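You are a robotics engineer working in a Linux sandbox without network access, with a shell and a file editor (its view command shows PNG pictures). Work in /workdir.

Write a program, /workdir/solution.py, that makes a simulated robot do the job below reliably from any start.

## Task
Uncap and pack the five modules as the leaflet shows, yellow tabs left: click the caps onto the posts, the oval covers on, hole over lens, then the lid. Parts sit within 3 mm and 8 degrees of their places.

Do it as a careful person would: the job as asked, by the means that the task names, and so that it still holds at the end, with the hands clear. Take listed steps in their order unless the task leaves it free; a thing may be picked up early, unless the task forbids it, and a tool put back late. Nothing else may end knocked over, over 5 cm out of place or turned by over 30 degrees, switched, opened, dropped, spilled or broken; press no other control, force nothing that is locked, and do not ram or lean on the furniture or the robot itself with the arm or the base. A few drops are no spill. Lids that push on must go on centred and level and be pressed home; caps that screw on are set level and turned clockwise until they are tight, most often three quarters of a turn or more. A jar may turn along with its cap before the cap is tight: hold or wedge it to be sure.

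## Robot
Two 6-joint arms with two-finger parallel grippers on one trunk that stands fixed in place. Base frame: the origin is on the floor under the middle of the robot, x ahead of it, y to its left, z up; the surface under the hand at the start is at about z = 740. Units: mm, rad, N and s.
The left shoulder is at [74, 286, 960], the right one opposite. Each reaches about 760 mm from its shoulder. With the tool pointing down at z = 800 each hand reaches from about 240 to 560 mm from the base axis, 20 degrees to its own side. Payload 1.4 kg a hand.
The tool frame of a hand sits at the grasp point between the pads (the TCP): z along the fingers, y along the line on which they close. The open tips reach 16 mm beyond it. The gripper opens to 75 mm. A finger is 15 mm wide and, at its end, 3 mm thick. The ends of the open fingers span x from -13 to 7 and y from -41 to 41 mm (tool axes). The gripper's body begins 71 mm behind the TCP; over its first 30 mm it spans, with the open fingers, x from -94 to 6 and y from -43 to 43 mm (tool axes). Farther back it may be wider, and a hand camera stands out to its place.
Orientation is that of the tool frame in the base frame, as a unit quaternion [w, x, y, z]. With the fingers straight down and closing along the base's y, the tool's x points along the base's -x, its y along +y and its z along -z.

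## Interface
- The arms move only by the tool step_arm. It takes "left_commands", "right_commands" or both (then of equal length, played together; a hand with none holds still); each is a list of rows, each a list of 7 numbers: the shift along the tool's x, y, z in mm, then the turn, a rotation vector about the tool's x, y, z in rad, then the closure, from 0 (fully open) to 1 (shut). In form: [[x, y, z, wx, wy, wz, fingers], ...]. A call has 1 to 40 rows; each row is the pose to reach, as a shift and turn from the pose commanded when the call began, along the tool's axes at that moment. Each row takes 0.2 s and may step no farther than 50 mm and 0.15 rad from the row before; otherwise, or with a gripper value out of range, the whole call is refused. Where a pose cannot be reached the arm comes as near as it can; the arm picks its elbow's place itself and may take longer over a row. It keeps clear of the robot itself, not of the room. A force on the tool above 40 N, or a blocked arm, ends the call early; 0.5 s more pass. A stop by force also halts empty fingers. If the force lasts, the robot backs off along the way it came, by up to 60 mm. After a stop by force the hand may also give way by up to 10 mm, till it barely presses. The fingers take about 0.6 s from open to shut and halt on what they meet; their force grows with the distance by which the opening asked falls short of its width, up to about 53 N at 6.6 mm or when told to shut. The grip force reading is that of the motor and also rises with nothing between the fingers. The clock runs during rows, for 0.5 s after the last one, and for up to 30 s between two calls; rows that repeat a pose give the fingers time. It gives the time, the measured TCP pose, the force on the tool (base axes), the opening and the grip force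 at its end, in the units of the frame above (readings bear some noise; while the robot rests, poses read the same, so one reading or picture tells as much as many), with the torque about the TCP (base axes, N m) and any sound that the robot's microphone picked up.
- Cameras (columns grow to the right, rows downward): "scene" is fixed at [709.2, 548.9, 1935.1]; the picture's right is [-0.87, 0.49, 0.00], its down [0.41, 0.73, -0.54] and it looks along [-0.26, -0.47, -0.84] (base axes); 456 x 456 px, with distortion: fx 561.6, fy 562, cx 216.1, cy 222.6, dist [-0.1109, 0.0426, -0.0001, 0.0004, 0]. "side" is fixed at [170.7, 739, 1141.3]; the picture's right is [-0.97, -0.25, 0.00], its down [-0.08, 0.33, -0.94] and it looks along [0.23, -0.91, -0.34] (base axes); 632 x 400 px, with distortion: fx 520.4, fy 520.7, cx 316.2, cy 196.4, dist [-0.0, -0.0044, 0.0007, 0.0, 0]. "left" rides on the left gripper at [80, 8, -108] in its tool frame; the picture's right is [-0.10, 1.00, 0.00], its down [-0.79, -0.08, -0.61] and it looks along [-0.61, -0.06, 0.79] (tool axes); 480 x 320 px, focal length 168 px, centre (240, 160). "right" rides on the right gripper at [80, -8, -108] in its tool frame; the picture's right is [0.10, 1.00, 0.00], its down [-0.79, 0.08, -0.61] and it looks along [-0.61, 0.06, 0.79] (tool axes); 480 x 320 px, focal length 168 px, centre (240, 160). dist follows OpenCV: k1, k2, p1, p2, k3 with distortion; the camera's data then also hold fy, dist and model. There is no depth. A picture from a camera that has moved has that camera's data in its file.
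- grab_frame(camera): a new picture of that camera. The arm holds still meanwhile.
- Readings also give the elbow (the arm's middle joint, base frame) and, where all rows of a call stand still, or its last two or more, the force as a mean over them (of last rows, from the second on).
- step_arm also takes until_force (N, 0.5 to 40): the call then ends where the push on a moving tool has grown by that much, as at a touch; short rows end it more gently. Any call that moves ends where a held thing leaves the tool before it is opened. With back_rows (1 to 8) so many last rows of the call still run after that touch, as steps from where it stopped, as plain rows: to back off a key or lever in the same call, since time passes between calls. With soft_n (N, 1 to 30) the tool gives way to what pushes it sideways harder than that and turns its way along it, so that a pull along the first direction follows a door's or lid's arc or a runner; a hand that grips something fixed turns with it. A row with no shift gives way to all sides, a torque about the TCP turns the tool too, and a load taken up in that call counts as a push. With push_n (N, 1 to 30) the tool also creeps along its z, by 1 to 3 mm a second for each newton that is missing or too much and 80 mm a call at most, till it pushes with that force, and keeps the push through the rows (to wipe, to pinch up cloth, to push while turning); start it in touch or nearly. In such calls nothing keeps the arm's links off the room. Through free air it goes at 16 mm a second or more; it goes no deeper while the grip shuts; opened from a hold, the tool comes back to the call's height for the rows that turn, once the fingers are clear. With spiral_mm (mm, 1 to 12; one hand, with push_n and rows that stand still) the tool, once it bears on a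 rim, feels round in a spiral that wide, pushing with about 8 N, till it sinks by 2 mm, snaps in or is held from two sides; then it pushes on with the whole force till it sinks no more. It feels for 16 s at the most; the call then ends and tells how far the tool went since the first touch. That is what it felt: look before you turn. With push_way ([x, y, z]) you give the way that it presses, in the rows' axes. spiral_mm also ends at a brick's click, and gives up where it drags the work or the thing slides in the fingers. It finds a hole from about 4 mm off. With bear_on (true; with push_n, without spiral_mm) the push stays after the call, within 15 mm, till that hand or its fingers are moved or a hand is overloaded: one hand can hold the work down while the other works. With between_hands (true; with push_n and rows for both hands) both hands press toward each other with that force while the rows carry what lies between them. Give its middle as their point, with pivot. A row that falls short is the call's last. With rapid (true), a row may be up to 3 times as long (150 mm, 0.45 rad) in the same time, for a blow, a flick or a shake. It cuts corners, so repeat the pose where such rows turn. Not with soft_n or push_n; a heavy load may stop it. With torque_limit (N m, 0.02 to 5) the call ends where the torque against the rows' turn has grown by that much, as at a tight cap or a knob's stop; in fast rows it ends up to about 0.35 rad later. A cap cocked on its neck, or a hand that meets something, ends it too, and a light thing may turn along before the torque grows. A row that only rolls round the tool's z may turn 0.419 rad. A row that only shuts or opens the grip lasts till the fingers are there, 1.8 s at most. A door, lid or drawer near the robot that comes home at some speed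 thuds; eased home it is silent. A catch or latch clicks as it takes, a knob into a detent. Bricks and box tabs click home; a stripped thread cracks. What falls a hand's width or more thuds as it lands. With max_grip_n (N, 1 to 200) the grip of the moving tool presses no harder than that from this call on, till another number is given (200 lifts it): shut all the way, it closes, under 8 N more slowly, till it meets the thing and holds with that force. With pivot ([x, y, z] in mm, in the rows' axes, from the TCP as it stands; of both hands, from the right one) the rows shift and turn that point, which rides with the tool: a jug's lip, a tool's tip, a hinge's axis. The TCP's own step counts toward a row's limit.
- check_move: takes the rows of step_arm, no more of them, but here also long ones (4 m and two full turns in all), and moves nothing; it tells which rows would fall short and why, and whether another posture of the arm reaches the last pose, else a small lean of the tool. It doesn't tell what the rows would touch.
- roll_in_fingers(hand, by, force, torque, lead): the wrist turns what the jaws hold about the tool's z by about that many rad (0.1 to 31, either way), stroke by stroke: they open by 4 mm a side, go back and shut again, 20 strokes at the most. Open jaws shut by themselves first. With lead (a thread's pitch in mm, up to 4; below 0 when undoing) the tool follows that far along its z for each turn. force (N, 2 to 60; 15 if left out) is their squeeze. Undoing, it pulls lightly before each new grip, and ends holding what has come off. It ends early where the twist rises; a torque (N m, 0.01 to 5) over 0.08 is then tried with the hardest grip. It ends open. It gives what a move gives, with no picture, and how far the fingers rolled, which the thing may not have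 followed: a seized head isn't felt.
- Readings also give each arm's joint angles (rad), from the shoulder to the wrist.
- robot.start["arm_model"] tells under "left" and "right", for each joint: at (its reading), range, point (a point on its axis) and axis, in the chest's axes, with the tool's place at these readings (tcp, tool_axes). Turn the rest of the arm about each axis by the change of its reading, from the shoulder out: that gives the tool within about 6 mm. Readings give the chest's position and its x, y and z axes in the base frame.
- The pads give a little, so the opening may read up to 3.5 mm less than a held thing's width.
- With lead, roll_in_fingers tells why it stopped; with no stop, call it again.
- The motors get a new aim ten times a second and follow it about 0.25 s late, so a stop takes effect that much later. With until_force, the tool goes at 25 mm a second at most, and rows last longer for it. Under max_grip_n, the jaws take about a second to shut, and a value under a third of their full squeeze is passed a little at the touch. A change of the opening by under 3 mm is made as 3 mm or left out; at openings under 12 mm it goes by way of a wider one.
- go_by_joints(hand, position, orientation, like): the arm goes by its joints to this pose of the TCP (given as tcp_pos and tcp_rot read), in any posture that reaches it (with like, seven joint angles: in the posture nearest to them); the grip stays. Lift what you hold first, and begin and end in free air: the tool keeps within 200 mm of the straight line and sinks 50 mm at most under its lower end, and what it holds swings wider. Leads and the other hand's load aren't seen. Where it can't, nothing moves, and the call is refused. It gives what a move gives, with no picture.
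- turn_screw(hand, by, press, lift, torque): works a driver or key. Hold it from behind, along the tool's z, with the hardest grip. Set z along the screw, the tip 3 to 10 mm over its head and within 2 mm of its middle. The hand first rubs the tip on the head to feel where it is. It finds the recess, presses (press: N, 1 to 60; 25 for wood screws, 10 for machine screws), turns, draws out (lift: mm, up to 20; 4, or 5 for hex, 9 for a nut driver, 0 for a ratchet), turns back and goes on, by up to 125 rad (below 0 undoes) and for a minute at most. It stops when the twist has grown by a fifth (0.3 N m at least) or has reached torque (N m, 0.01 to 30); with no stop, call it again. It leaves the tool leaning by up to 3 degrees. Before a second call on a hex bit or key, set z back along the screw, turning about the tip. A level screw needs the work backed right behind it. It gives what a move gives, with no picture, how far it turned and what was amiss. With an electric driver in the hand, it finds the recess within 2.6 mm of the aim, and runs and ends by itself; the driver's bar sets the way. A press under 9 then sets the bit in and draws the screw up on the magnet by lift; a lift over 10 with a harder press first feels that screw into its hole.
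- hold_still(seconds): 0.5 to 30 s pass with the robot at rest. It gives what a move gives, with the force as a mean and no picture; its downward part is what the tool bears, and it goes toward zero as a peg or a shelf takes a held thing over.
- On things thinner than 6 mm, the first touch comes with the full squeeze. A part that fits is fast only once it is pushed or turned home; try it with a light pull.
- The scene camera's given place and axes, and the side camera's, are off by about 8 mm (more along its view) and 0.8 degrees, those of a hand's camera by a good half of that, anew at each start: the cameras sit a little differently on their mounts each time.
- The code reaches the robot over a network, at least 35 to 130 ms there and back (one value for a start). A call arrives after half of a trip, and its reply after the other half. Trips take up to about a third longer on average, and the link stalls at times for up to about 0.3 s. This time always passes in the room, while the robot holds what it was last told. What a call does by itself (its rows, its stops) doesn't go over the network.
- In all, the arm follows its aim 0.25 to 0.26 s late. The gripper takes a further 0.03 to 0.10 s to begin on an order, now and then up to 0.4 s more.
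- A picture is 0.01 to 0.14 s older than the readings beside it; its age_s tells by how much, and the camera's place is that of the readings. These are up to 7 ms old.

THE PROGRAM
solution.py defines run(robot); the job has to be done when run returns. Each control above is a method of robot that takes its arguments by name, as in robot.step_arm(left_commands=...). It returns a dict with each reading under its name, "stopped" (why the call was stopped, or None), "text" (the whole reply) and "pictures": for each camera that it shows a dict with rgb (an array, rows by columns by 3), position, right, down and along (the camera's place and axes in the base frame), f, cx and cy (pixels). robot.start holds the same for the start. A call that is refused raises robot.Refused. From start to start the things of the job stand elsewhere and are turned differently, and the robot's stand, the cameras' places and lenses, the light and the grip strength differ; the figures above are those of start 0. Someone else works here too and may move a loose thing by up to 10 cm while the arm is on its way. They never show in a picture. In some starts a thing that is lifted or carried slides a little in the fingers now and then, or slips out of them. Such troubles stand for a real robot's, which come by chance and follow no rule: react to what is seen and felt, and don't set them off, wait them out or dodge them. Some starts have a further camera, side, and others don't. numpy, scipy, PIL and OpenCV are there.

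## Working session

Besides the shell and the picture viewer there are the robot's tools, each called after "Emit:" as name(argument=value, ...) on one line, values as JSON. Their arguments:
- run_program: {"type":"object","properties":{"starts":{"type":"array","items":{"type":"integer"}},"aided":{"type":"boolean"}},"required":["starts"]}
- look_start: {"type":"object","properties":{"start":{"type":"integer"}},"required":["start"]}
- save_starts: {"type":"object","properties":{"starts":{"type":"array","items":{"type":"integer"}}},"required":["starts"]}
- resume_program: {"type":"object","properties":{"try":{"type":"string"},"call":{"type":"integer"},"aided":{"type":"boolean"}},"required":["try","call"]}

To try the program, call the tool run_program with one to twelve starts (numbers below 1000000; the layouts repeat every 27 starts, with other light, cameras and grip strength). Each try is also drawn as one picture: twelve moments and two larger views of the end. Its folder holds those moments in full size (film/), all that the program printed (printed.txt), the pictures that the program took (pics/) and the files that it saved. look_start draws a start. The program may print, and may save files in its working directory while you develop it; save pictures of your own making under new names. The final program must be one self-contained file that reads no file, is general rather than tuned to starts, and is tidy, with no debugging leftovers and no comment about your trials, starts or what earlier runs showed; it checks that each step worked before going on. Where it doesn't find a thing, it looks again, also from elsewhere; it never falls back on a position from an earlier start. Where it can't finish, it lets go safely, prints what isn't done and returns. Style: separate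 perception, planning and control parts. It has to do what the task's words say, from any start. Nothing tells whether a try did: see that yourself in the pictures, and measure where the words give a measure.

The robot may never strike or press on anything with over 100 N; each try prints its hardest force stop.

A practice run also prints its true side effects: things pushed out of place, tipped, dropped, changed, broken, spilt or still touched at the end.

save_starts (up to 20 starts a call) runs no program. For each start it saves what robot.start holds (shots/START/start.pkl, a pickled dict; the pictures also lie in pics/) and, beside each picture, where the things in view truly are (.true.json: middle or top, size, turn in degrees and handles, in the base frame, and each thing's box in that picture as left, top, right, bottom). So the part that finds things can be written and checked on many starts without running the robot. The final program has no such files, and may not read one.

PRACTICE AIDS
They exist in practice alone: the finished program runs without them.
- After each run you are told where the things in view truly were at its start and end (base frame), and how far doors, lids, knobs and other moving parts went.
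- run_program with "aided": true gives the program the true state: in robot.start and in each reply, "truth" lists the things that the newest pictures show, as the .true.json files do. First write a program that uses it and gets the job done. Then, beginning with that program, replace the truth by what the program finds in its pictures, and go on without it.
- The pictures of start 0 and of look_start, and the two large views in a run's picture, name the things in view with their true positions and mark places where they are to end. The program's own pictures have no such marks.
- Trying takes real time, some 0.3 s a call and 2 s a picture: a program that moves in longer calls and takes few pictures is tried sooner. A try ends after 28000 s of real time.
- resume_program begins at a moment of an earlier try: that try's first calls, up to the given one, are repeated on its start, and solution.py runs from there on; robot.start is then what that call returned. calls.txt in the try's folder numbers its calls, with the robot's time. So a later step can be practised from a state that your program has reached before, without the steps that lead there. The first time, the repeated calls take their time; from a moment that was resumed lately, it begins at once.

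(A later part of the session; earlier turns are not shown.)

```bash
cd /workdir && wc -l src/*.py && cat mk.sh ed.py lib.py && cat src/a_geometry.py src/b_shapes.py
```

```text
   188 src/a_geometry.py
   269 src/b_shapes.py
   317 src/c_vision.py
   211 src/d_scene.py
   298 src/e_plan.py
   287 src/f_arm.py
   244 src/g_skills.py
   137 src/h_job.py
    51 src/z_dev.py
  2002 total
#!/bin/bash
cat src/[a-y]_*.py src/z_dev.py "$@" > solution.py
def sub(f, *pairs):
    f='/workdir/src/'+f if '/' not in f else f
    s=open(f).read()
    for a,b in zip(pairs[::2],pairs[1::2]):
        assert s.count(a)==1,(f,a,s.count(a))
        s=s.replace(a,b)
    open(f,'w').write(s)
def cut(f, a, b, new):
    """replace from the start of a up to the start of b (b=None: to the end)"""
    f='/workdir/src/'+f if '/' not in f else f
    s=open(f).read(); assert s.count(a)==1,(a,s.count(a)); i=s.index(a); j=len(s) if b is None else s.index(b,i+1)
    open(f,'w').write(s[:i]+new+s[j:])
import glob,pickle
for _f in sorted(glob.glob('/workdir/src/[a-y]_*.py')): exec(compile(open(_f).read(),_f,'exec'))
np.set_printoptions(precision=2,suppress=True,linewidth=170)
from truth import *; from mont import mont
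def loadlog(run): return pickle.load(open(sorted(glob.glob(f'/workdir/runs/{run}/log.pkl')+glob.glob(f'/workdir/runs/{run}*/log.pkl'),key=len)[0],'rb'))
def logshot(e):
    (side,pic),=e['reply']['pictures'].items()
    if side not in e['arms']: return Shot(pic)
    a=e['arms'][side]; return Shot(pic,a['tool']@a['mount']).masked([apply(a['tool'],h) for h in gripper_hulls(a['width'])])
def crop(shot,centre,half=40,s=5,shapes=(),gamma=1.0):
    c=np.round(centre).astype(int); hx,hy=(half,half) if np.isscalar(half) else half
    im=cv2.getRectSubPix(shot.rgb,(2*hx+1,2*hy+1),(float(c[0]),float(c[1])))
    im=cv2.resize(255*(im/255)**gamma,None,fx=s,fy=s,interpolation=cv2.INTER_CUBIC).clip(0,255).astype(np.uint8)[...,::-1].copy()
    for k,(shape,T) in enumerate(shapes):
        P,t,_,_=shape.edges(apply(inverse(T),shot.eye)); uv=shot.edge_pixels(T,P,t)[0]
        for u in uv[shot.sees(uv)]: cv2.circle(im,tuple((((u-c+[hx,hy]+.5)*s-.5)*16).clip(-1e5,1e5).astype(int)),16,[(0,255,0),(255,0,255),(255,255,0)][k%3],-1,cv2.LINE_AA,4)
    return im
def shape_ba(make,p,ps,views,iters=4,reach=(3,2,1.5,1.5),faint=5,verbose=True):
    """views: list of [shot,pose,spread,expected]"""
    p=np.array(p,float); p0=p.copy(); ps=np.array(ps,float)
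    for it in range(iters):
        sh0=make(p); shs=[make(p+1e-3*np.eye(len(p))[k]) for k in range(len(p))]
        H=np.diag(1/ps**2); g=(p-p0)/ps**2; allr=[]; shares=[]
        for v in views:
            shot,T,sp,ex=v[:4]; f=fit_shape(shot,sh0,T,sp,ex,reaches=(reach[min(it,len(reach)-1)],1.5),faintest=faint); v[1]=T=f.pose; shares.append(f.share)
            eye=apply(inverse(T),shot.eye); P,t,ch,po=sh0.edges(eye); uv,n,_=shot.edge_pixels(T,P,t); seen=shot.sees(uv)
            off=np.zeros(len(uv)); h=np.zeros(len(uv))
            for k in np.unique(ch[seen]):
                m=seen&(ch==k); off[m],h[m]=find_edges(shot.channels[k],uv[m],n[m],reach[min(it,len(reach)-1)],po[m])
            w=(h>faint)*np.minimum(1,h/(3*faint))/(1+(off/.8)**2)**2/.4**2
            Js=[]
            for s in shs:
                Q=s.edges(eye)[0]; d=((shot.project(apply(T,Q))-uv)*n).sum(1)/1e-3 if len(Q)==len(P) else np.zeros(len(P)); Js.append(np.where(abs(d)<20,d,0))
            Js=np.array(Js).T
            Jp=np.array([((shot.project(apply(T@step_pose(1e-4*e),P))-uv)*n).sum(1)/1e-4 for e in np.eye(6)]).T
            A=Jp.T@(Jp*w[:,None])+np.diag(1/np.square(sp)); B=Js.T@(Jp*w[:,None]); gp=Jp.T@(w*-off)+pose_step(inverse(ex)@T)/np.square(sp)
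            H=H+Js.T@(Js*w[:,None])-B@np.linalg.solve(A,B.T); g=g+Js.T@(w*-off)-B@np.linalg.solve(A,gp); allr.append(off[h>faint])
        p=p-np.linalg.solve(H,g)
        if verbose and it in(0,iters-1): print(it,p,'mad %.2f share %.2f'%(1.48*np.median(abs(np.concatenate(allr))),np.mean(shares)))
    if verbose: print('  sd',np.sqrt(np.diag(np.linalg.inv(H))))
    return p
def show_views(views,shape,n=24,half=30,s=4,cols=6,gamma=.6,out='v/a.png',step=1):
    mont([crop(v[0],v[0].project(apply(v[1],shape.corners.mean(0))),half,s,[(shape,v[1])],gamma) for v in views[::step][:n]],cols,out)
def last_pics(run,n=6,cols=2,s=1.5,skip=0,box=None,gamma=1.,out='v/a.png'):
    P=[e for e in loadlog(run) if e['name']=='grab_frame']; P=P[len(P)-n-skip:len(P)-skip]; ims=[]
    for e in P:
        (k,p),=e['reply']['pictures'].items(); im=p['rgb'][...,::-1]
        if box and k in('left','right'): im=im[box[1]:box[3],box[0]:box[2]]; f=s
        else: f=s*((box[2]-box[0]) if box else 480)/im.shape[1]
        ims.append(cv2.resize((255*(im/255.)**gamma).astype(np.uint8),None,fx=f,fy=f,interpolation=cv2.INTER_CUBIC))
    mont(ims,cols,out,['%d %s'%(e['n'],e['args']['camera']) for e in P])
def hand_shots(run,skip=16):
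    return [(e,logshot(e)) for e in [e for e in loadlog(run) if e['name']=='grab_frame' and e['args']['camera'] in('left','right')][skip:]]
def tpose(t): return flat_pose(*t['centre'][:2],t['foot_top_z'][0],t['yaw']*DEG)
def vis(sh,shape,T):
    P=shape.edges(apply(inverse(T),sh.eye))[0]; W=apply(T,P); return (sh.sees(sh.project(W))&(apply(inverse(sh.camera),W)[:,2]>30)).mean()
import sys as _s, types as _t
_m=_t.ModuleType('sol'); _s.modules['sol']=_m
def _kind(name): return next(v for v in globals().values() if isinstance(v, Kind) and v.name == name)
for _k,_v in list(globals().items()):
    if isinstance(_v,type) or _k=='_kind': setattr(_m,_k,_v)
def loadfits(run):
    Lg={e['n']:e for e in loadlog(run)}; F=pickle.load(open(sorted(glob.glob(f'/workdir/runs/{run}/fits.pkl')+glob.glob(f'/workdir/runs/{run}*/fits.pkl'),key=len)[0],'rb'))
    class D(dict):
        def shot(s):
            e=Lg[s['n']]; (k,p),=e['reply']['pictures'].items(); sh=Shot(p,s['camera']); sh.hidden=np.unpackbits(s['hidden'])[:sh.hidden.size].reshape(sh.hidden.shape); return sh
        def truth(s): return Lg[s['n']]['reply'].get('truth',[])
    return [D(f) for f in F if f['n'] in Lg and Lg[f['n']]['name']=='grab_frame']
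def show_fits(F,half=30,s=5,cols=6,gamma=.6,start=False):
    ims=[]
    for f in F:
        sh=f.shot(); ims.append(crop(sh,sh.project(apply(f['pose'],f['shape'].corners.mean(0))),half,s,[(f['shape'],f['pose'])]+([(f['shape'],f['start'])] if start else []),gamma))
    mont(ims,cols,'v/a.png',['%d %.2f %d'%(f['n'],f['share'],f['matched']) for f in F])
"""Uncap five camera modules and pack them in a blister, as the leaflet shows.

The file has five parts: geometry, the shapes of the things, perception, planning and
control. Lengths are in mm and angles in rad; a pose is a 4 x 4 matrix in the base frame.
"""
import itertools

import cv2
import numpy as np
from scipy.spatial.transform import Rotation

# ======================================================================================
# Geometry
# ======================================================================================

DEG = np.pi / 180
UP = np.array([0.0, 0.0, 1.0])
FINGERS_DOWN = np.diag([-1.0, 1.0, -1.0])


def skew(v):
    v = np.asarray(v, float)
    m = np.zeros(v.shape[:-1] + (3, 3))
    m[..., 2, 1], m[..., 0, 2], m[..., 1, 0] = v[..., 0], v[..., 1], v[..., 2]
    return m - np.swapaxes(m, -1, -2)


def rotation(vector):
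    """Rotation matrices of one or many rotation vectors."""
    vector = np.asarray(vector, float)
    angle = np.linalg.norm(vector, axis=-1)[..., None, None]
    k = skew(vector)
    return np.eye(3) + np.sinc(angle / np.pi) * k + 0.5 * np.sinc(angle / (2 * np.pi)) ** 2 * k @ k


def rotation_vector(matrix):
    return Rotation.from_matrix(matrix).as_rotvec()


def pose(position=(0.0, 0.0, 0.0), axes=None):
    position = np.asarray(position, float)
    axes = np.eye(3) if axes is None else np.asarray(axes, float)
    result = np.zeros(np.broadcast_shapes(position.shape[:-1], axes.shape[:-2]) + (4, 4))
    result[..., :3, :3], result[..., :3, 3], result[..., 3, 3] = axes, position, 1.0
    return result


def flat_pose(x, y, z, yaw=0.0):
    return pose([x, y, z], rotation([0.0, 0.0, yaw]))


def inverse(frame):
    axes = np.swapaxes(frame[..., :3, :3], -1, -2)
    return pose(-(axes @ frame[..., :3, 3:])[..., 0], axes)


def apply(frame, points):
    return np.asarray(points, float) @ np.swapaxes(frame[..., :3, :3], -1, -2) + (
        frame[..., None, :3, 3] if frame.ndim > 2 else frame[:3, 3])


def step_pose(step):
    """The pose of a step: a shift and a rotation vector."""
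    step = np.asarray(step, float)
    return pose(step[..., :3], rotation(step[..., 3:]))


def pose_step(frame):
    return np.concatenate([frame[..., :3, 3], rotation_vector(frame[..., :3, :3])], axis=-1)


def shifted(frame, shift):
    result = frame.copy()
    result[..., :3, 3] += shift
    return result


def raised(frame, height):
    return shifted(frame, height * UP)


def between(a, b, share):
    """Poses on the straight way from a to b."""
    share = np.asarray(share, float)[..., None]
    turn = rotation_vector(a[:3, :3].T @ b[:3, :3])
    return pose(a[:3, 3] + share * (b[:3, 3] - a[:3, 3]), a[:3, :3] @ rotation(share * turn))


def yaw_of(frame):
    return np.arctan2(frame[1, 0] - frame[0, 1], frame[0, 0] + frame[1, 1])


def tilt_of(frame):
    return np.arccos(np.clip(frame[2, 2], -1, 1))


def wrap(angle, period=2 * np.pi):
    return (angle + period / 2) % period - period / 2


def nearest_rotation(matrix):
    u, _, v = np.linalg.svd(np.asarray(matrix, float))
    return u @ v


def tool_axes(yaw=0.0, lean=0.0):
    """Fingers down, turned by yaw, and leaning so that the tips point away from the camera."""
    return rotation([0.0, 0.0, yaw]) @ rotation([0.0, -lean, 0.0]) @ FINGERS_DOWN


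class Chain:
    """The kinematics of one arm; all methods take one posture or an array of them."""

    JOINTS = [0, 1, 3, 4, 5, 6]
    SHOULDER = (20.0, 40.9)                     # from the foot: outward and up
    UPPER, FORE, KNUCKLE = 264.0, 252.26, 73.9  # lengths of the links
    STRAIGHT = 0.2401                           # the reading of a straight elbow
    WRIST = (-44.05, 0.0, -166.4)               # where the last two axes cross, in the tool frame

    def __init__(self, start, side):
        model = start["arm_model"][side]
        chest = pose(start["chest position"], nearest_rotation(np.transpose(start["chest axes"])))
        self.home = np.array(model["at"])[self.JOINTS]
        self.low, self.high = np.array(model["range"])[self.JOINTS].T
        self.points = apply(chest, np.array(model["point"])[self.JOINTS])
        axes = np.array(model["axis"])[self.JOINTS] @ chest[:3, :3].T
        self.axes = axes / np.linalg.norm(axes, axis=1, keepdims=True)
        self.tool = chest @ pose(model["tcp"], nearest_rotation(np.transpose(model["tool_axes"])))
        self.base = self.points[0]
        self.mirror = 1 if side == "left" else -1

    def frames(self, q):
        """The tool's pose, and the joints' points and axes."""
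        turns = rotation((np.asarray(q, float) - self.home)[..., None] * self.axes)
        links = pose(self.points - (turns @ self.points[..., None])[..., 0], turns)
        moved, points, axes = links[..., 0, :, :], [], []
        for j in range(6):
            if j:
                moved = moved @ links[..., j, :, :]
            points.append(moved[..., :3, :3] @ self.points[j] + moved[..., :3, 3])
            axes.append(moved[..., :3, :3] @ self.axes[j])
        return moved @ self.tool, np.stack(points, -2), np.stack(axes, -2)

    def forward(self, q):
< truncated lines 266-283 >
... ** 2) / (2 * self.UPPER * self.FORE), -1, 1))
        lift = np.arctan2(out, up) - np.arctan2(self.FORE * np.sin(bend), self.UPPER + self.FORE * np.cos(bend))
        elbow = bend + self.STRAIGHT
        unrolled = rotation((pitch - np.pi)[..., None] * [0, 1, 0]) @ rotation(sway[..., None] * [1, 0, 0]) @ FINGERS_DOWN
        rolled = np.swapaxes(unrolled, -1, -2) @ axes
        roll = np.arctan2(-rolled[..., 1, 0], rolled[..., 0, 0])
        q = np.stack([-self.mirror * azimuth, lift, elbow, pitch - lift - elbow,
                      np.pi / 2 + self.mirror * sway, self.mirror * roll], -1)
        return q, np.maximum(stretch - self.UPPER - self.FORE, 0)

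    def solve(self, goal):
        """Exact joint angles for the goal, and by how much the arm is too short."""
        q, short = self.posture(goal)
        scale = np.array([1, 1, 1, 200, 200, 200.0])
        for _ in range(2):
            tool, jacobian = self.jacobian(q)
            turn = rotation_vector(goal[..., :3, :3] @ np.swapaxes(tool[..., :3, :3], -1, -2))
            error = np.concatenate([goal[..., :3, 3] - tool[..., :3, 3], turn], -1) * scale
            weighted = np.swapaxes(jacobian * scale[:, None], -1, -2)
            normal = weighted @ np.swapaxes(weighted, -1, -2) + 25.0 * np.eye(6)
            q = q + np.linalg.solve(normal, weighted @ error[..., None])[..., 0] * (short == 0)[..., None]
        return q, short

    def margin(self, q):
        """How far the posture is from the joints' stops and from a straight elbow."""
        low = np.where(np.arange(6) == 2, self.STRAIGHT + 0.15, self.low)
        return np.minimum(q - low, self.high - q).min(-1)


# ======================================================================================
# Shapes of the things, each in its own frame with z = 0 at its foot
# ======================================================================================

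GREY, BLUE, VALUE, RED, GOLD = range(5)       # the picture channel in which an outline shows best
DARK, BRIGHT, EITHER = 1, -1, 0       # how the inside of an outline compares with the outside


def rounded_box(half_x, half_y, radius, spacing, centre=(0.0, 0.0)):
    """Points and outward normals, anticlockwise round a box with round corners."""
    points, normals = [], []
    for k in range(4):
        turn = rotation([0, 0, k * np.pi / 2])[:2, :2]
        a, b = ((half_x, half_y), (half_y, half_x))[k % 2]
        count = int(round(2 * (b - radius) / spacing))
        for y in (b - radius) * ((2 * np.arange(count) + 1) / max(count, 1) - 1):
            points.append(turn @ [a, y])
            normals.append(turn[:, 0])
        count = int(round(radius * np.pi / 2 / spacing))
        for angle in (np.arange(count) + 0.5) / max(count, 1) * np.pi / 2:
            normal = np.array([np.cos(angle), np.sin(angle)])
            points.append(turn @ ([a - radius, b - radius] + radius * normal))
            normals.append(turn @ normal)
    return np.array(points) + centre, np.array(normals)


def circle(radius, spacing, centre=(0.0, 0.0)):
    return rounded_box(radius, radius, radius, spacing, centre)


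def polygon(corners, spacing):
    points, normals = [], []
    for a, b in zip(np.array(corners), np.roll(corners, -1, axis=0)):
        length = np.linalg.norm(b - a)
        count = max(1, int(round(length / spacing)))
        points += [a + (b - a) * (k + 0.5) / count for k in range(count)]
        normals += [np.array([b[1] - a[1], a[0] - b[0]]) / length] * count
    return np.array(points), np.array(normals)


def stack(line, rings):
    """The points of a closed line at several heights; rings are pairs of inset and height."""
    xy, normals = line
    return np.array([np.column_stack([xy - inset * normals, np.full(len(xy), height)]) for inset, height in rings])


def box_corners(low, high):
    return np.array(list(itertools.product(*zip(low, high))), float)


class Part:
    """Anything that shows edges: edges(eye) gives their points, tangents, channels and polarities."""

    channel, polarity = VALUE, DARK

    def edges(self, eye):
        points, tangents = self.outline(eye)
        return points, tangents, np.full(len(points), self.channel), np.full(len(points), self.polarity)


class Rim(Part):
    """The outline of a low prism, seen from above; with far_side, only that of its top."""

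    def __init__(self, line, low, high, channel, polarity, far_side=False):
        (self.xy, self.normal), self.low, self.high = line, low, high
        self.channel, self.polarity, self.far_side = channel, polarity, far_side
        self.corners = stack(line, [(0, low), (0, high)]).reshape(-1, 3)

    def outline(self, eye):
        far = ((self.xy - eye[:2]) * self.normal).sum(1) > 0
        points = np.column_stack([self.xy, np.where(far, self.high, self.low)])
        keep = far | (not self.far_side)
        return points[keep], np.cross(UP, np.column_stack([self.normal, 0 * far]))[keep]


class Mark(Rim):
    """A flat outline, which shows only on the side that it faces."""

    def __init__(self, line, height, channel, polarity, facing=1):
        super().__init__(line, height, height, channel, polarity)
        self.facing = facing

    def outline(self, eye):
        points, tangents = super().outline(eye)
        keep = self.facing * (eye[2] - self.high) > 0.25 * np.linalg.norm(points - eye, axis=1)
        return points[keep], self.facing * tangents[keep]


class Solid(Part):
    """A convex body; its outline is the hull of its corners as seen from the eye."""

    def __init__(self, corners, count=44, channel=VALUE, polarity=DARK):
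        self.corners, self.count = np.reshape(corners, (-1, 3)), count
        self.channel, self.polarity = channel, polarity

    def flatten(self, eye, points):
        ahead = self.corners.mean(0) - eye
        right = np.cross(ahead, [0.31, 0.53, 0.79])
        axes = np.array([right, np.cross(right, ahead), ahead])
        local = (points - eye) @ (axes / np.linalg.norm(axes, axis=1, keepdims=True)).T
        return (np.linalg.norm(ahead) * local[:, :2] / np.maximum(local[:, 2:], 5.0)).astype(np.float32)

    def outline(self, eye):
        flat = self.flatten(eye, self.corners)
        order = cv2.convexHull(flat, returnPoints=False)[:, 0]
        order = np.r_[order, order[0]]
        way = np.r_[0, np.cumsum(np.linalg.norm(np.diff(flat[order], axis=0), axis=1))]
        places = np.interp((np.arange(self.count) + 0.5) / self.count * way[-1], way, np.arange(len(way)))
        a, b = self.corners[order[places.astype(int)]], self.corners[order[places.astype(int) + 1]]
        return a + (b - a) * (places % 1)[:, None], (b - a) / np.linalg.norm(b - a, axis=1, keepdims=True)

    def overlaps(self, eye, points, margin=0.8):
        hull = cv2.convexHull(self.flatten(eye, self.corners))
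        return np.array([cv2.pointPolygonTest(hull, (float(x), float(y)), True) > -margin
                         for x, y in self.flatten(eye, points)], bool)


class Shape:
    """Parts that belong together; of several solids, only the common outline counts."""

    def __init__(self, *parts):
        self.parts = parts
        self.corners = np.vstack([part.corners for part in parts])

    def edges(self, eye):
        solids = [part for part in self.parts if isinstance(part, Solid)]
        found = []
        for part in self.parts:
            edges = part.edges(eye)
            for other in solids if part in solids else ():
                if other is not part:
                    free = ~other.overlaps(eye, edges[0])
                    edges = [values[free] for values in edges]
            found.append(edges)
        return [np.concatenate(values) for values in zip(*found)]


class Placed:
    """A shape at a pose within another frame."""

    def __init__(self, shape, frame):
        self.shape, self.frame = shape, frame
        self.corners = apply(frame, shape.corners)

    def edges(self, eye):
        points, tangents, channel, polarity = self.shape.edges(apply(inverse(self.frame), eye))
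        return apply(self.frame, points), tangents @ self.frame[:3, :3].T, channel, polarity


class Fingers(Part):
    """The outline of both fingers in the tool frame, as the hand's own camera sees it."""

    OUTER = np.column_stack([np.full(11, 6.0),
                             [1.99, 3.64, 5.01, 6.43, 7.54, 9.93, 12.47, 14.97, 17.06, 19.15, 20.83],
                             [16.6, 10.1, 2.1, -5.9, -11.9, -17.9, -23.9, -29.9, -34.9, -39.9, -43.9]])
    INNER = np.array([(2.12, -0.39, 16.1), (-9.08, -0.12, 10.1), (-17.67, 0.23, 2.1), (-24.58, 0.59, -5.9),
                      (-32.8, 1.04, -15.9), (-40.98, 1.49, -25.9)])
    TIP = np.array([5.0, 1.2, 16.2])

    def __init__(self, width):
        self.width = width

    def outline(self, eye):
        points, tangents = [], []
        for side in (-1, 1):
            for line, sense in ((self.OUTER, -side), (self.INNER, side)):
                line = (line + [0, self.width / 2, 0]) * [1, side, 1]
                for a, b in zip(line[:-1], line[1:]):
                    points += [a + (b - a) * (k + 0.5) / 4 for k in range(4)]
                    tangents += [sense * (b - a) / np.linalg.norm(b - a)] * 4
            points.append((self.TIP + [0, self.width / 2, 0]) * [1, side, 1])
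            tangents.append([0.0, -1.0, 0.0])
        return np.array(points), np.array(tangents)


def gripper_hulls(width):
    """Convex pieces of the gripper, in the tool frame, for a given opening."""
    tip = [(6.6, 0, 16), (6.6, 2, 16), (-7, 0, 16), (-7, 2, 16)]
    middle = [(6.6, 0, -13), (6.6, 7.2, -13), (-28, 0, -13), (-28, 4, -13)]
    root = [(6.6, 0, -70), (6.6, 23, -70), (6.6, 22, -48), (-94, 0, -66), (-94, 12, -70), (-52, 0, -45)]
    hulls = [(np.array(piece, float) + [0, width / 2, 0]) * [1, side, 1]
             for side in (-1, 1) for piece in (tip + middle, middle + root)]
    half = max(45.0, width / 2 + 23)
    return hulls + [box_corners((-94, -half, -100), (6.6, half, -63))]


class Block:
    """An upright box with round corners, as an obstacle."""

    def __init__(self, frame, half_x, half_y, height, radius=0.0):
        self.centre = frame @ pose([0, 0, height / 2])
        self.half, self.radius = np.array([half_x, half_y, height / 2]), radius

    def distance(self, points):
        beyond = np.abs((points - self.centre[:3, 3]) @ self.centre[:3, :3]) - self.half
        flat = beyond[..., :2] + self.radius
        sideways = np.linalg.norm(np.maximum(flat, 0), axis=-1) + np.minimum(flat.max(-1), 0) - self.radius
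        upward = beyond[..., 2]
        return np.hypot(np.maximum(sideways, 0), np.maximum(upward, 0)) + np.minimum(np.maximum(sideways, upward), 0)


class Kind:
    """A sort of thing: how it looks, how big it is, and where and how hard it is gripped."""

    def __init__(self, name, shape, size, height, period, low, squeeze, waist=None, steepest=46):
        self.name, self.shape, self.height = name, shape, height
        self.size = size                # half length, half width and corner radius of its footprint
        self.waist = waist or size      # the same where the pads take it
        self.period = period            # the turn after which it looks the same, 0 if it is round
        self.low = low                  # the height of the finger tips' lowest corner
        self.squeeze = squeeze
        self.steepest = steepest * DEG  # how far the fingers may lean
        self.long = size[0] > 50

    def width(self, grips):
        """Its width between the pads, for poses of the tool in its frame."""
        above, below = (2 * (np.abs(grips[..., :2, 1]) @ [half_x - radius, half_y - radius] + radius)
                        for half_x, half_y, radius in (self.waist, self.size))
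        return np.where(grips[..., 2, 2] < 0, above, below)


TABLE_Z = 740.0
TURN = 2 * np.pi
UPSIDE_DOWN = pose(axes=rotation([0, np.pi, 0]))

PLATE_TOP, POST_PITCH, POCKET_PITCH = 10.0, 45.0, 33.6
NEST = flat_pose(-75.0, 0, PLATE_TOP, np.pi / 2)
POSTS = [pose([0, POST_PITCH * k, PLATE_TOP]) for k in range(-2, 3)]
POST_HEIGHT, CAP_ON_POST, CAP_ON_MODULE = 17.9, 11.7, 11.0
POCKET_FLOOR, COVER_ON_MODULE, LID_ON_BLISTER = 2.0, 11.5, 9.0
BRACKET_CORNERS = np.array([(-22.5, 71), (-17.62, 71), (-17.62, 85.02), (17.62, 85.02),
                            (17.62, 71), (22.5, 71), (22.5, 89.9), (-22.5, 89.9)])
BRACKETS = Shape(*[Rim(polygon(side * BRACKET_CORNERS + NEST[:2, 3], 5.0), PLATE_TOP, PLATE_TOP + 5, GREY, DARK)
                   for side in (-1, 1)])
PLATE_RIM = Rim(rounded_box(67.64, 118.62, 0, 12.0, (-41.25, 0)), 0, PLATE_TOP, GREY, BRIGHT, far_side=True)
POST = Solid(stack(circle(12.62, 1.6), [(4.1, 17.85), (1.88, 15.6), (0, 9.1), (0, 0)]), 30, BLUE)
BARE_PLATE = Shape(PLATE_RIM, BRACKETS, *[Placed(POST, frame) for frame in POSTS])

CAP_BODY = stack(circle(12.29, 1.6), [(2.54, 10.6), (0.23, 6.4), (0, 5.0), (0, 0)])
CAP_DISC = Mark(circle(6.79, 2.0), 10.6, GREY, BRIGHT)
MODULE_BASE = stack(circle(12.5, 1.6), [(1.1, 10.5), (0, 7.8), (0, 0)])
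MODULE_HEAD = Solid(stack(rounded_box(6.66, 10.3, 6.66, 1.6), [(0, 19.75), (0, 9)]))
CONTACTS = Mark(rounded_box(6.4, 3.7, 0, 1.6), 0, GOLD, BRIGHT, facing=-1)
TAB = np.array([-12.8, 0, 4.0])
COVER_BODY = Solid(stack(rounded_box(8.55, 12.55, 8.55, 1.6), [(1.0, 10.3), (0, 8.8), (0, 0)]))
COVER_RING = Mark(circle(4.41, 1.4, (0, -1.45)), 10.3, GREY, BRIGHT)
FLANGE = Mark(rounded_box(89.3, 21.95, 0, 6.0), 12, GREY, BRIGHT)
POCKETS = [flat_pose(POCKET_PITCH * k, 0, POCKET_FLOOR, np.pi) for k in range(-2, 3)]
POCKET_RIMS = [Mark(rounded_box(14.8, 14.8, 8.2, 4.0, frame[:2, 3]), 12, GREY, DARK) for frame in POCKETS]

ROUND = (12.4, 12.4, 12.4)
CAP = Kind("cap", Shape(Solid(CAP_BODY), CAP_DISC), ROUND, 10.6, 0, 1.0, 35, steepest=31)
CAPPED = Kind("capped module",
              Shape(Solid([CAP_BODY[0] + CAP_ON_MODULE * UP, CAP_BODY[1] + CAP_ON_MODULE * UP, MODULE_BASE[-1]]),
                    Placed(CAP_DISC, pose(CAP_ON_MODULE * UP))), ROUND, 21.6, 0, 11.5, 35, steepest=31)
MODULE = Kind("module", Shape(Solid(MODULE_BASE), MODULE_HEAD), ROUND, 19.75, TURN, 12.0, 20, waist=(6.66, 10.3, 6.66))
COVER = Kind("cover", Shape(COVER_BODY, COVER_RING), (8.55, 12.55, 8.55), 10.3, TURN, 2.0, 25)
OVERTURNED_COVER = Kind("overturned cover", Placed(COVER.shape, pose([0, 0, 10.3]) @ UPSIDE_DOWN),
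                        COVER.size, 10.3, np.pi, 4.0, 20)
BLISTER = Kind("blister", Shape(FLANGE, *POCKET_RIMS), (89.3, 21.95, 0.0), 12.0, np.pi, 5.5, 15, steepest=36)
LID = Kind("lid", Mark(rounded_box(91.2, 23.6, 0, 4.0), 16, GREY, BRIGHT), (91.2, 23.6, 0.0), 16.0, np.pi, 5.0, 20,
           steepest=36)

TRAY_SIZES, TRAY_RIM, TRAY_FLOOR, TRAY_HEIGHT = [(119.5, 109.5), (119.5, 69.5)], 10.5, 8.0, 13.0
LEAFLET_HALF, LEAFLET_SLANT = 211.5, 303.0
LEAFLET_FACE = pose(axes=rotation([0, -60 * DEG, 0])) @ pose([LEAFLET_SLANT / 2, 0, 0])
LEAFLET = Placed(Mark(rounded_box(LEAFLET_SLANT / 2, LEAFLET_HALF, 0, 18.0), 0, GREY, BRIGHT), LEAFLET_FACE)
```

```bash
cd /workdir && cat src/c_vision.py
```

```text
# ======================================================================================
# Perception: pictures, and fitting shapes to them
# ======================================================================================

GAMMA = 2.2


def shade(light):
    """The picture's value for an amount of light."""
    return 255 * np.maximum(light, 0) ** (1 / GAMMA)


def sample(image, uv):
    """The image's values at any array of pixel positions."""
    flat = np.asarray(uv, np.float32).reshape(-1, 2)
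    padded = np.zeros((-(-len(flat) // 1024) * 1024, 2), np.float32)
    padded[:len(flat)] = flat
    if not len(flat):
        return np.zeros(np.shape(uv)[:-1] + image.shape[2:], image.dtype)
    values = cv2.remap(image, padded.reshape(-1, 1024, 2), None, cv2.INTER_CUBIC, borderMode=cv2.BORDER_REPLICATE)
    return values.reshape((-1,) + image.shape[2:])[:len(flat)].reshape(np.shape(uv)[:-1] + image.shape[2:])


def picture_pose(picture):
    return pose(picture["position"], nearest_rotation(np.transpose([picture[k] for k in ("right", "down", "along")])))


class Shot:
    """A picture without distortion, the pose of its camera, and the pixels that are hidden."""

    def __init__(self, picture, camera=None):
        self.camera = picture_pose(picture) if camera is None else camera
        self.focal = np.array([picture["f"], picture.get("fy", picture["f"])])
        self.centre = np.array([picture["cx"], picture["cy"]]) - 0.5
        rgb = np.ascontiguousarray(picture["rgb"], np.uint8)
        if "dist" in picture:
            matrix = np.array([[self.focal[0], 0, self.centre[0]], [0, self.focal[1], self.centre[1]], [0, 0, 1]])
            rgb = cv2.undistort(rgb, matrix, np.array(picture["dist"], float))
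        self.rgb = rgb.astype(np.float32)
        light = (self.rgb / 255) ** GAMMA
        self.channels = [light.mean(2), light[..., 2].copy(), light.max(2), light[..., 0] - light[..., 1],
                         light[..., 1] - light[..., 2] + 0.005]
        self.hidden = np.zeros(rgb.shape[:2], np.uint8)
        self.blurred = {}

    def smooth(self, channel, blur):
        if (channel, blur) not in self.blurred:
            self.blurred[channel, blur] = cv2.GaussianBlur(np.log(shade(self.channels[channel]) + 15), (0, 0), blur)
        return self.blurred[channel, blur]

    @property
    def eye(self):
        return self.camera[:3, 3]

    def pixels(self, local):
        return local[..., :2] / np.maximum(local[..., 2:], 0.1) * self.focal + self.centre

    def project(self, points):
        return self.pixels(apply(inverse(self.camera), points))

    def on_plane(self, uv, height):
        local = (np.asarray(uv, float) - self.centre) / self.focal
        rays = np.concatenate([local, np.ones(local.shape[:-1] + (1,))], -1) @ self.camera[:3, :3].T
        return self.eye + rays * (height - self.eye[2]) / np.minimum(rays[..., 2:], -1e-3)

    def masked(self, hulls, margin=2):
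        """The same shot with these convex bodies hidden as well."""
        shot = Shot.__new__(Shot)
        shot.__dict__.update(self.__dict__)
        mask = np.zeros_like(self.hidden)
        for hull in hulls:
            local = apply(inverse(self.camera), hull)
            if local[:, 2].max() > 5:
                uv = np.round(np.clip(self.pixels(local), -4000, 4000)).astype(np.int32)
                cv2.fillConvexPoly(mask, cv2.convexHull(uv), 1)
        if margin:
            mask = cv2.dilate(mask, cv2.getStructuringElement(cv2.MORPH_ELLIPSE, (2 * margin + 1,) * 2))
        shot.hidden = self.hidden | mask
        return shot

    def sees(self, uv):
        ij = np.round(uv).astype(int)
        size = np.array(self.hidden.shape[::-1])
        inside = ((ij >= 3) & (ij < size - 3)).all(-1)
        ij = np.clip(ij, 0, size - 1)
        return inside & (self.hidden[ij[..., 1], ij[..., 0]] == 0)

    def share_seen(self, shape, frame):
        points = shape.edges(apply(inverse(frame), self.eye))[0]
        return self.sees(self.project(apply(frame, points))).sum() / max(len(points), 1)

    def edge_pixels(self, frame, points, tangents):
        """Where edges of a thing at this pose (or these poses) lie, and their outward normals."""
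        relative = inverse(self.camera) @ frame
        local = apply(relative, points)
        normal = np.cross(local, tangents @ np.swapaxes(relative[..., :3, :3], -1, -2))[..., :2]
        return self.pixels(local), normal / (np.linalg.norm(normal, axis=-1, keepdims=True) + 1e-9), local


def find_edges(image, uv, normals, reach, polarity):
    """The offset and the height of the clearest step in brightness along each normal."""
    offsets = np.arange(-reach - 1, reach + 1.01, 0.5)
    lines = uv[:, None] + offsets[:, None] * normals[:, None]
    sideways = (normals[:, ::-1] * [1, -1])[:, None]
    profile = sample(image, np.stack([lines - sideways, lines, lines + sideways])).mean(0)
    slope, offsets = profile[:, 2:] - profile[:, :-2], offsets[1:-1]
    slope = np.where(polarity[:, None] == EITHER, np.abs(slope), slope * polarity[:, None])
    height = np.abs(shade(profile[:, 2:]) - shade(profile[:, :-2])) * (slope > 0)
    peak = np.zeros(slope.shape, bool)
    peak[:, 1:-1] = (slope[:, 1:-1] >= slope[:, :-2]) & (slope[:, 1:-1] > slope[:, 2:])
    merit = np.where(peak, height, 0) * np.exp(-0.5 * (offsets / reach) ** 2)
    k, rows = merit.argmax(1).clip(1, len(offsets) - 2), np.arange(len(uv))
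    before, best, after = slope[rows, k - 1], slope[rows, k], slope[rows, k + 1]
    found = merit.max(1) > 0
    offset = offsets[k] + 0.25 * (before - after) / np.minimum(before - 2 * best + after, -1e-12)
    return np.where(found, offset, 0), np.where(found, height[rows, k], 0)


def contrast(shot, shape, frames, blur=1.2, limit=0.4):
    """For each pose, how well the shape's edges lie on steps in brightness."""
    eye = apply(inverse(frames[len(frames) // 2]), shot.eye)
    points, tangents, channel, polarity = shape.edges(eye)
    uv, normals, _ = shot.edge_pixels(frames, points, tangents)
    steps = np.zeros(uv.shape[:2], np.float32)
    for k in np.unique(channel):
        image = shot.smooth(k, blur)
        here, stride = uv[:, channel == k], normals[:, channel == k] * 1.3 * blur
        steps[:, channel == k] = sample(image, here + stride) - sample(image, here - stride)
    steps = np.clip(np.where(polarity == EITHER, np.abs(steps), steps * polarity), -limit, limit)
    seen = shot.sees(uv)
    return (steps * seen).sum(1) / np.maximum(seen.sum(1), 0.5 * len(points) + 1)


def best_pose(shot, shape, frames, **options):
    return frames[contrast(shot, shape, frames, **options).argmax()]


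def search_near(shots, shape, frame, reach, turns=(0.0,), step=1.0, **options):
    """The best contrast of a shape that is shifted and turned on its floor, and its pose there."""
    shifts, found = pose(grid(span(reach, step), span(reach, step), [0])), []
    for turn in turns:
        frames = frame @ shifts @ flat_pose(0, 0, 0, turn)
        scores = np.mean([contrast(shot, shape, frames, **options) for shot in shots], axis=0)
        found.append((scores.max(), frames[scores.argmax()]))
    return max(found, key=lambda pair: pair[0])


def grid(*ranges):
    return np.stack(np.meshgrid(*ranges, indexing="ij"), -1).reshape(-1, len(ranges))


def span(half, step):
    count = int(round(half / step))
    return np.arange(-count, count + 1) * step


class Fit:
    """A shape's pose as found in a shot; information is about a step in the thing's own frame."""

    def __init__(self, frame, information, matched, visible):
        self.pose, self.information, self.matched = frame, information, matched
        self.share = matched / max(visible, 1)


def fit_shape(shot, shape, start, spread, expected=None, reaches=(4, 2.5, 1.5), faintest=5.0):
    """Move a shape from the start pose onto the picture's edges.

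    spread holds the standard deviations, or the covariance, of a step from the expected pose, in
    the thing's frame. A slight bloom of all bright areas over the dark ones is allowed for.
    """
    expected = start if expected is None else expected
    prior = np.diag(1 / np.square(spread)) if np.ndim(spread) == 1 else np.linalg.inv(spread)
    frame = start
    for reach in reaches:
        points, tangents, channel, polarity = shape.edges(apply(inverse(frame), shot.eye))
        uv, normals, _ = shot.edge_pixels(frame, points, tangents)
        seen = shot.sees(uv)
        offset, height = np.zeros(len(uv)), np.zeros(len(uv))
        for k in np.unique(channel[seen]):
            pick = seen & (channel == k)
            offset[pick], height[pick] = find_edges(shot.channels[k], uv[pick], normals[pick], reach, polarity[pick])
        target = uv + offset[:, None] * normals
        clear = (height > faintest) * np.minimum(1, height / (3 * faintest))
        for scale in np.array([0.6, 0.4, 0.3, 0.3]) * reach:
            relative = inverse(shot.camera) @ frame
            local = apply(relative, points)
            error = ((shot.pixels(local) - target) * normals).sum(1)
            depth = np.maximum(local[:, 2:], 5.0)
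            across = normals * shot.focal / depth
            pull = np.column_stack([across, -(across * local[:, :2] / depth).sum(1)]) @ relative[:3, :3]
            jacobian = np.hstack([pull, np.cross(points, pull)])
            weight = clear / (1 + (error / scale) ** 2) ** 2 / 0.4 ** 2
            bloom = weight * polarity / np.sqrt(weight @ polarity ** 2 + 0.15 ** -2)
            weighted = jacobian.T * weight - np.outer(jacobian.T @ bloom, bloom)
            information = weighted @ jacobian
            gradient = weighted @ error + prior @ pose_step(inverse(expected) @ frame)
            frame = frame @ step_pose(-np.linalg.solve(information + prior, gradient))
    return Fit(frame, information, int(((clear > 0) & (np.abs(error) < 0.7)).sum()), int(seen.sum()))


def find_mount(picture, tool):
    """The hand camera's true pose in the tool frame, from the outline of the open fingers."""
    nominal = inverse(tool) @ picture_pose(picture)
    shot = Shot(picture, np.eye(4))
    expected = inverse(nominal)
    fingers = Fingers(75.0)
    start = best_pose(shot, fingers, pose(grid(span(10, 2), span(10, 2), span(20, 4))) @ expected, blur=1.5)
    fit = fit_shape(shot, fingers, start, [6, 6, 6, 0.006, 0.006, 0.006], expected, (4, 3, 2, 1.5))
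    return inverse(fit.pose), fit.share


def blobs(mask, smallest):
    count, _, stats, centres = cv2.connectedComponentsWithStats(mask.astype(np.uint8))
    return [(centres[k], stats[k, 4]) for k in range(1, count) if stats[k, 4] >= smallest]


def yellowness(rgb):
    red, green, blue = np.moveaxis(rgb, -1, 0)
    return (np.minimum(red, 1.15 * green) - blue) / (red + 20)


def guess_plate(shots):
    """The plate's rough pose, from its row of five yellow posts, or None."""
    row = POST_PITCH * np.arange(-2, 3)
    best, best_score = None, 2.5
    for shot in shots:
        found = [shot.on_plane(uv, TABLE_Z + 17)[:2] for uv, _ in blobs(yellowness(shot.rgb) > 0.42, 15)]
        found = np.array([xy for xy in found if 200 < xy[0] < 750 and abs(xy[1]) < 450]).reshape(-1, 2)
        for a, b in itertools.permutations(found, 2):
            gaps = round(np.linalg.norm(b - a) / POST_PITCH)
            along = (b - a) / np.linalg.norm(b - a)
            if not 2 <= gaps <= 4 or along[1] < 0.7:
                continue
            posts = a + (row[:, None] - row[0]) * (b - a) / (gaps * POST_PITCH)
            miss = np.linalg.norm(posts[:, None] - found, axis=2).min(1)
            score = np.exp(-(miss / 8) ** 2).sum() - abs(np.linalg.norm(b - a) / gaps - POST_PITCH) / 10
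            if score > best_score:
                best, best_score = flat_pose(*posts[2], TABLE_Z, np.arctan2(-along[0], along[1])), score
    return best


def search_plate(shot, shape, expected):
    """The plate's pose in a shot whose camera may be off by several degrees."""
    frame = expected
    for turn, roll, depth, step, blur in ((0.26, 0.12, 0.0, 0.02, 2.5), (0.03, 0.06, 24.0, 0.01, 1.5)):
        steps = grid([0], [0], span(depth, 8.0), span(turn, step), span(turn, step), span(roll, 2 * step))
        frame = best_pose(shot, shape, shot.camera @ step_pose(steps) @ inverse(shot.camera) @ frame, blur=blur)
    return fit_shape(shot, shape, frame, [20, 20, 20, 0.1, 0.1, 0.1], reaches=(7, 5, 3, 2, 1.5))


class Map:
    """A grid on a level plane, onto which shots are laid."""

    CELL = 2.0

    def __init__(self, low, high, height):
        xs, ys = (np.arange(a, b, self.CELL) for a, b in zip(low, high))
        self.points = grid(xs, ys, [height]).reshape(len(xs), len(ys), 3)

    def lay(self, shot, image):
        """The image's values on the grid, and where the shot has a fair view of it."""
        uv = shot.project(self.points)
        rays = shot.eye - self.points
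        return sample(image, uv), shot.sees(uv) & (rays[..., 2] > 0.4 * np.linalg.norm(rays, axis=-1))

    def slopes(self, shots, channel, faint):
        """The direction of the sharp steps in brightness that the shots agree on."""
        total, count = 0.0, 0.5
        for shot in shots:
            image, seen = self.lay(shot, shot.smooth(channel, 0.5))
            image = cv2.GaussianBlur(image, (0, 0), 1.2)
            slope = np.stack(np.gradient(image), -1)
            broad = np.linalg.norm(cv2.GaussianBlur(slope, (0, 0), 4.0), axis=-1, keepdims=True)
            seen = cv2.erode(seen.astype(np.uint8), np.ones((5, 5)))[..., None]
            total = total + seen * slope / (np.linalg.norm(slope, axis=-1, keepdims=True) + broad + faint)
            count = count + seen
        return (total / count).astype(np.float32)

    def match(self, shots, half, channel, faint):
        """The best place for a bright rectangle, and how well its long sides and its ends show."""
        slopes = self.slopes(shots, channel, faint)
        xy, normals = rounded_box(*half, 0, self.CELL)
        ends = np.abs(normals[:, 0]) > 0.5
        weights = np.where(ends, 0.4 / ends.sum(), 0.6 / (~ends).sum())
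        size, found = int(np.hypot(*half) / self.CELL) + 2, []
        for yaw in np.arange(0, np.pi, 1.5 * DEG):
            turn = rotation(yaw * UP)[:2, :2]
            kernel = np.zeros((2 * size + 1, 2 * size + 1, 2), np.float32)
            cells = np.round(xy @ turn.T / self.CELL).astype(int) + size
            np.add.at(kernel, tuple(cells.T), -weights[:, None] * normals @ turn.T)
            score = sum(cv2.filter2D(slopes[..., k], -1, kernel[..., k], borderType=cv2.BORDER_CONSTANT) for k in (0, 1))
            x, y, _ = self.points.reshape(-1, 3)[score.argmax()]
            found.append((float(score.max()), x, y, yaw))
        score, x, y, yaw = max(found)
        return score, flat_pose(x, y, TABLE_Z, yaw)

    def dark_spots(self, shot):
        """The middles of dark patches of the size of a module or a cover."""
        image, seen = self.lay(shot, shade(shot.channels[VALUE]))
        around = cv2.medianBlur(np.clip(image, 0, 255).astype(np.uint8), 41)
        dark = cv2.morphologyEx((image < 0.68 * around).astype(np.uint8), cv2.MORPH_CLOSE, np.ones((3, 3)))
        dark = cv2.morphologyEx(dark * seen, cv2.MORPH_OPEN, np.ones((3, 3)))
        return [self.points[int(round(row)), int(round(column))] for (column, row), area in blobs(dark, 25) if area < 420]


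def tab_evidence(shot, frame):
    """Above zero if a module's yellow tab is where the pose has it, below zero if it is opposite."""
    evidence = 0.0
    for sense in (1, -1):
        points = apply(frame, (TAB + grid(span(1, 1), span(2, 1), span(2, 1))) * [sense, sense, 1])
        ray = shot.eye - points.mean(0)
        uv = shot.project(points)
        if -sense * frame[:3, 0] @ ray > -0.05 * np.linalg.norm(ray) and shot.sees(uv).mean() > 0.7:
            evidence += sense * np.clip(np.percentile(yellowness(sample(shot.rgb, uv)), 80) - 0.22, -0.1, 0.3)
    return evidence
```

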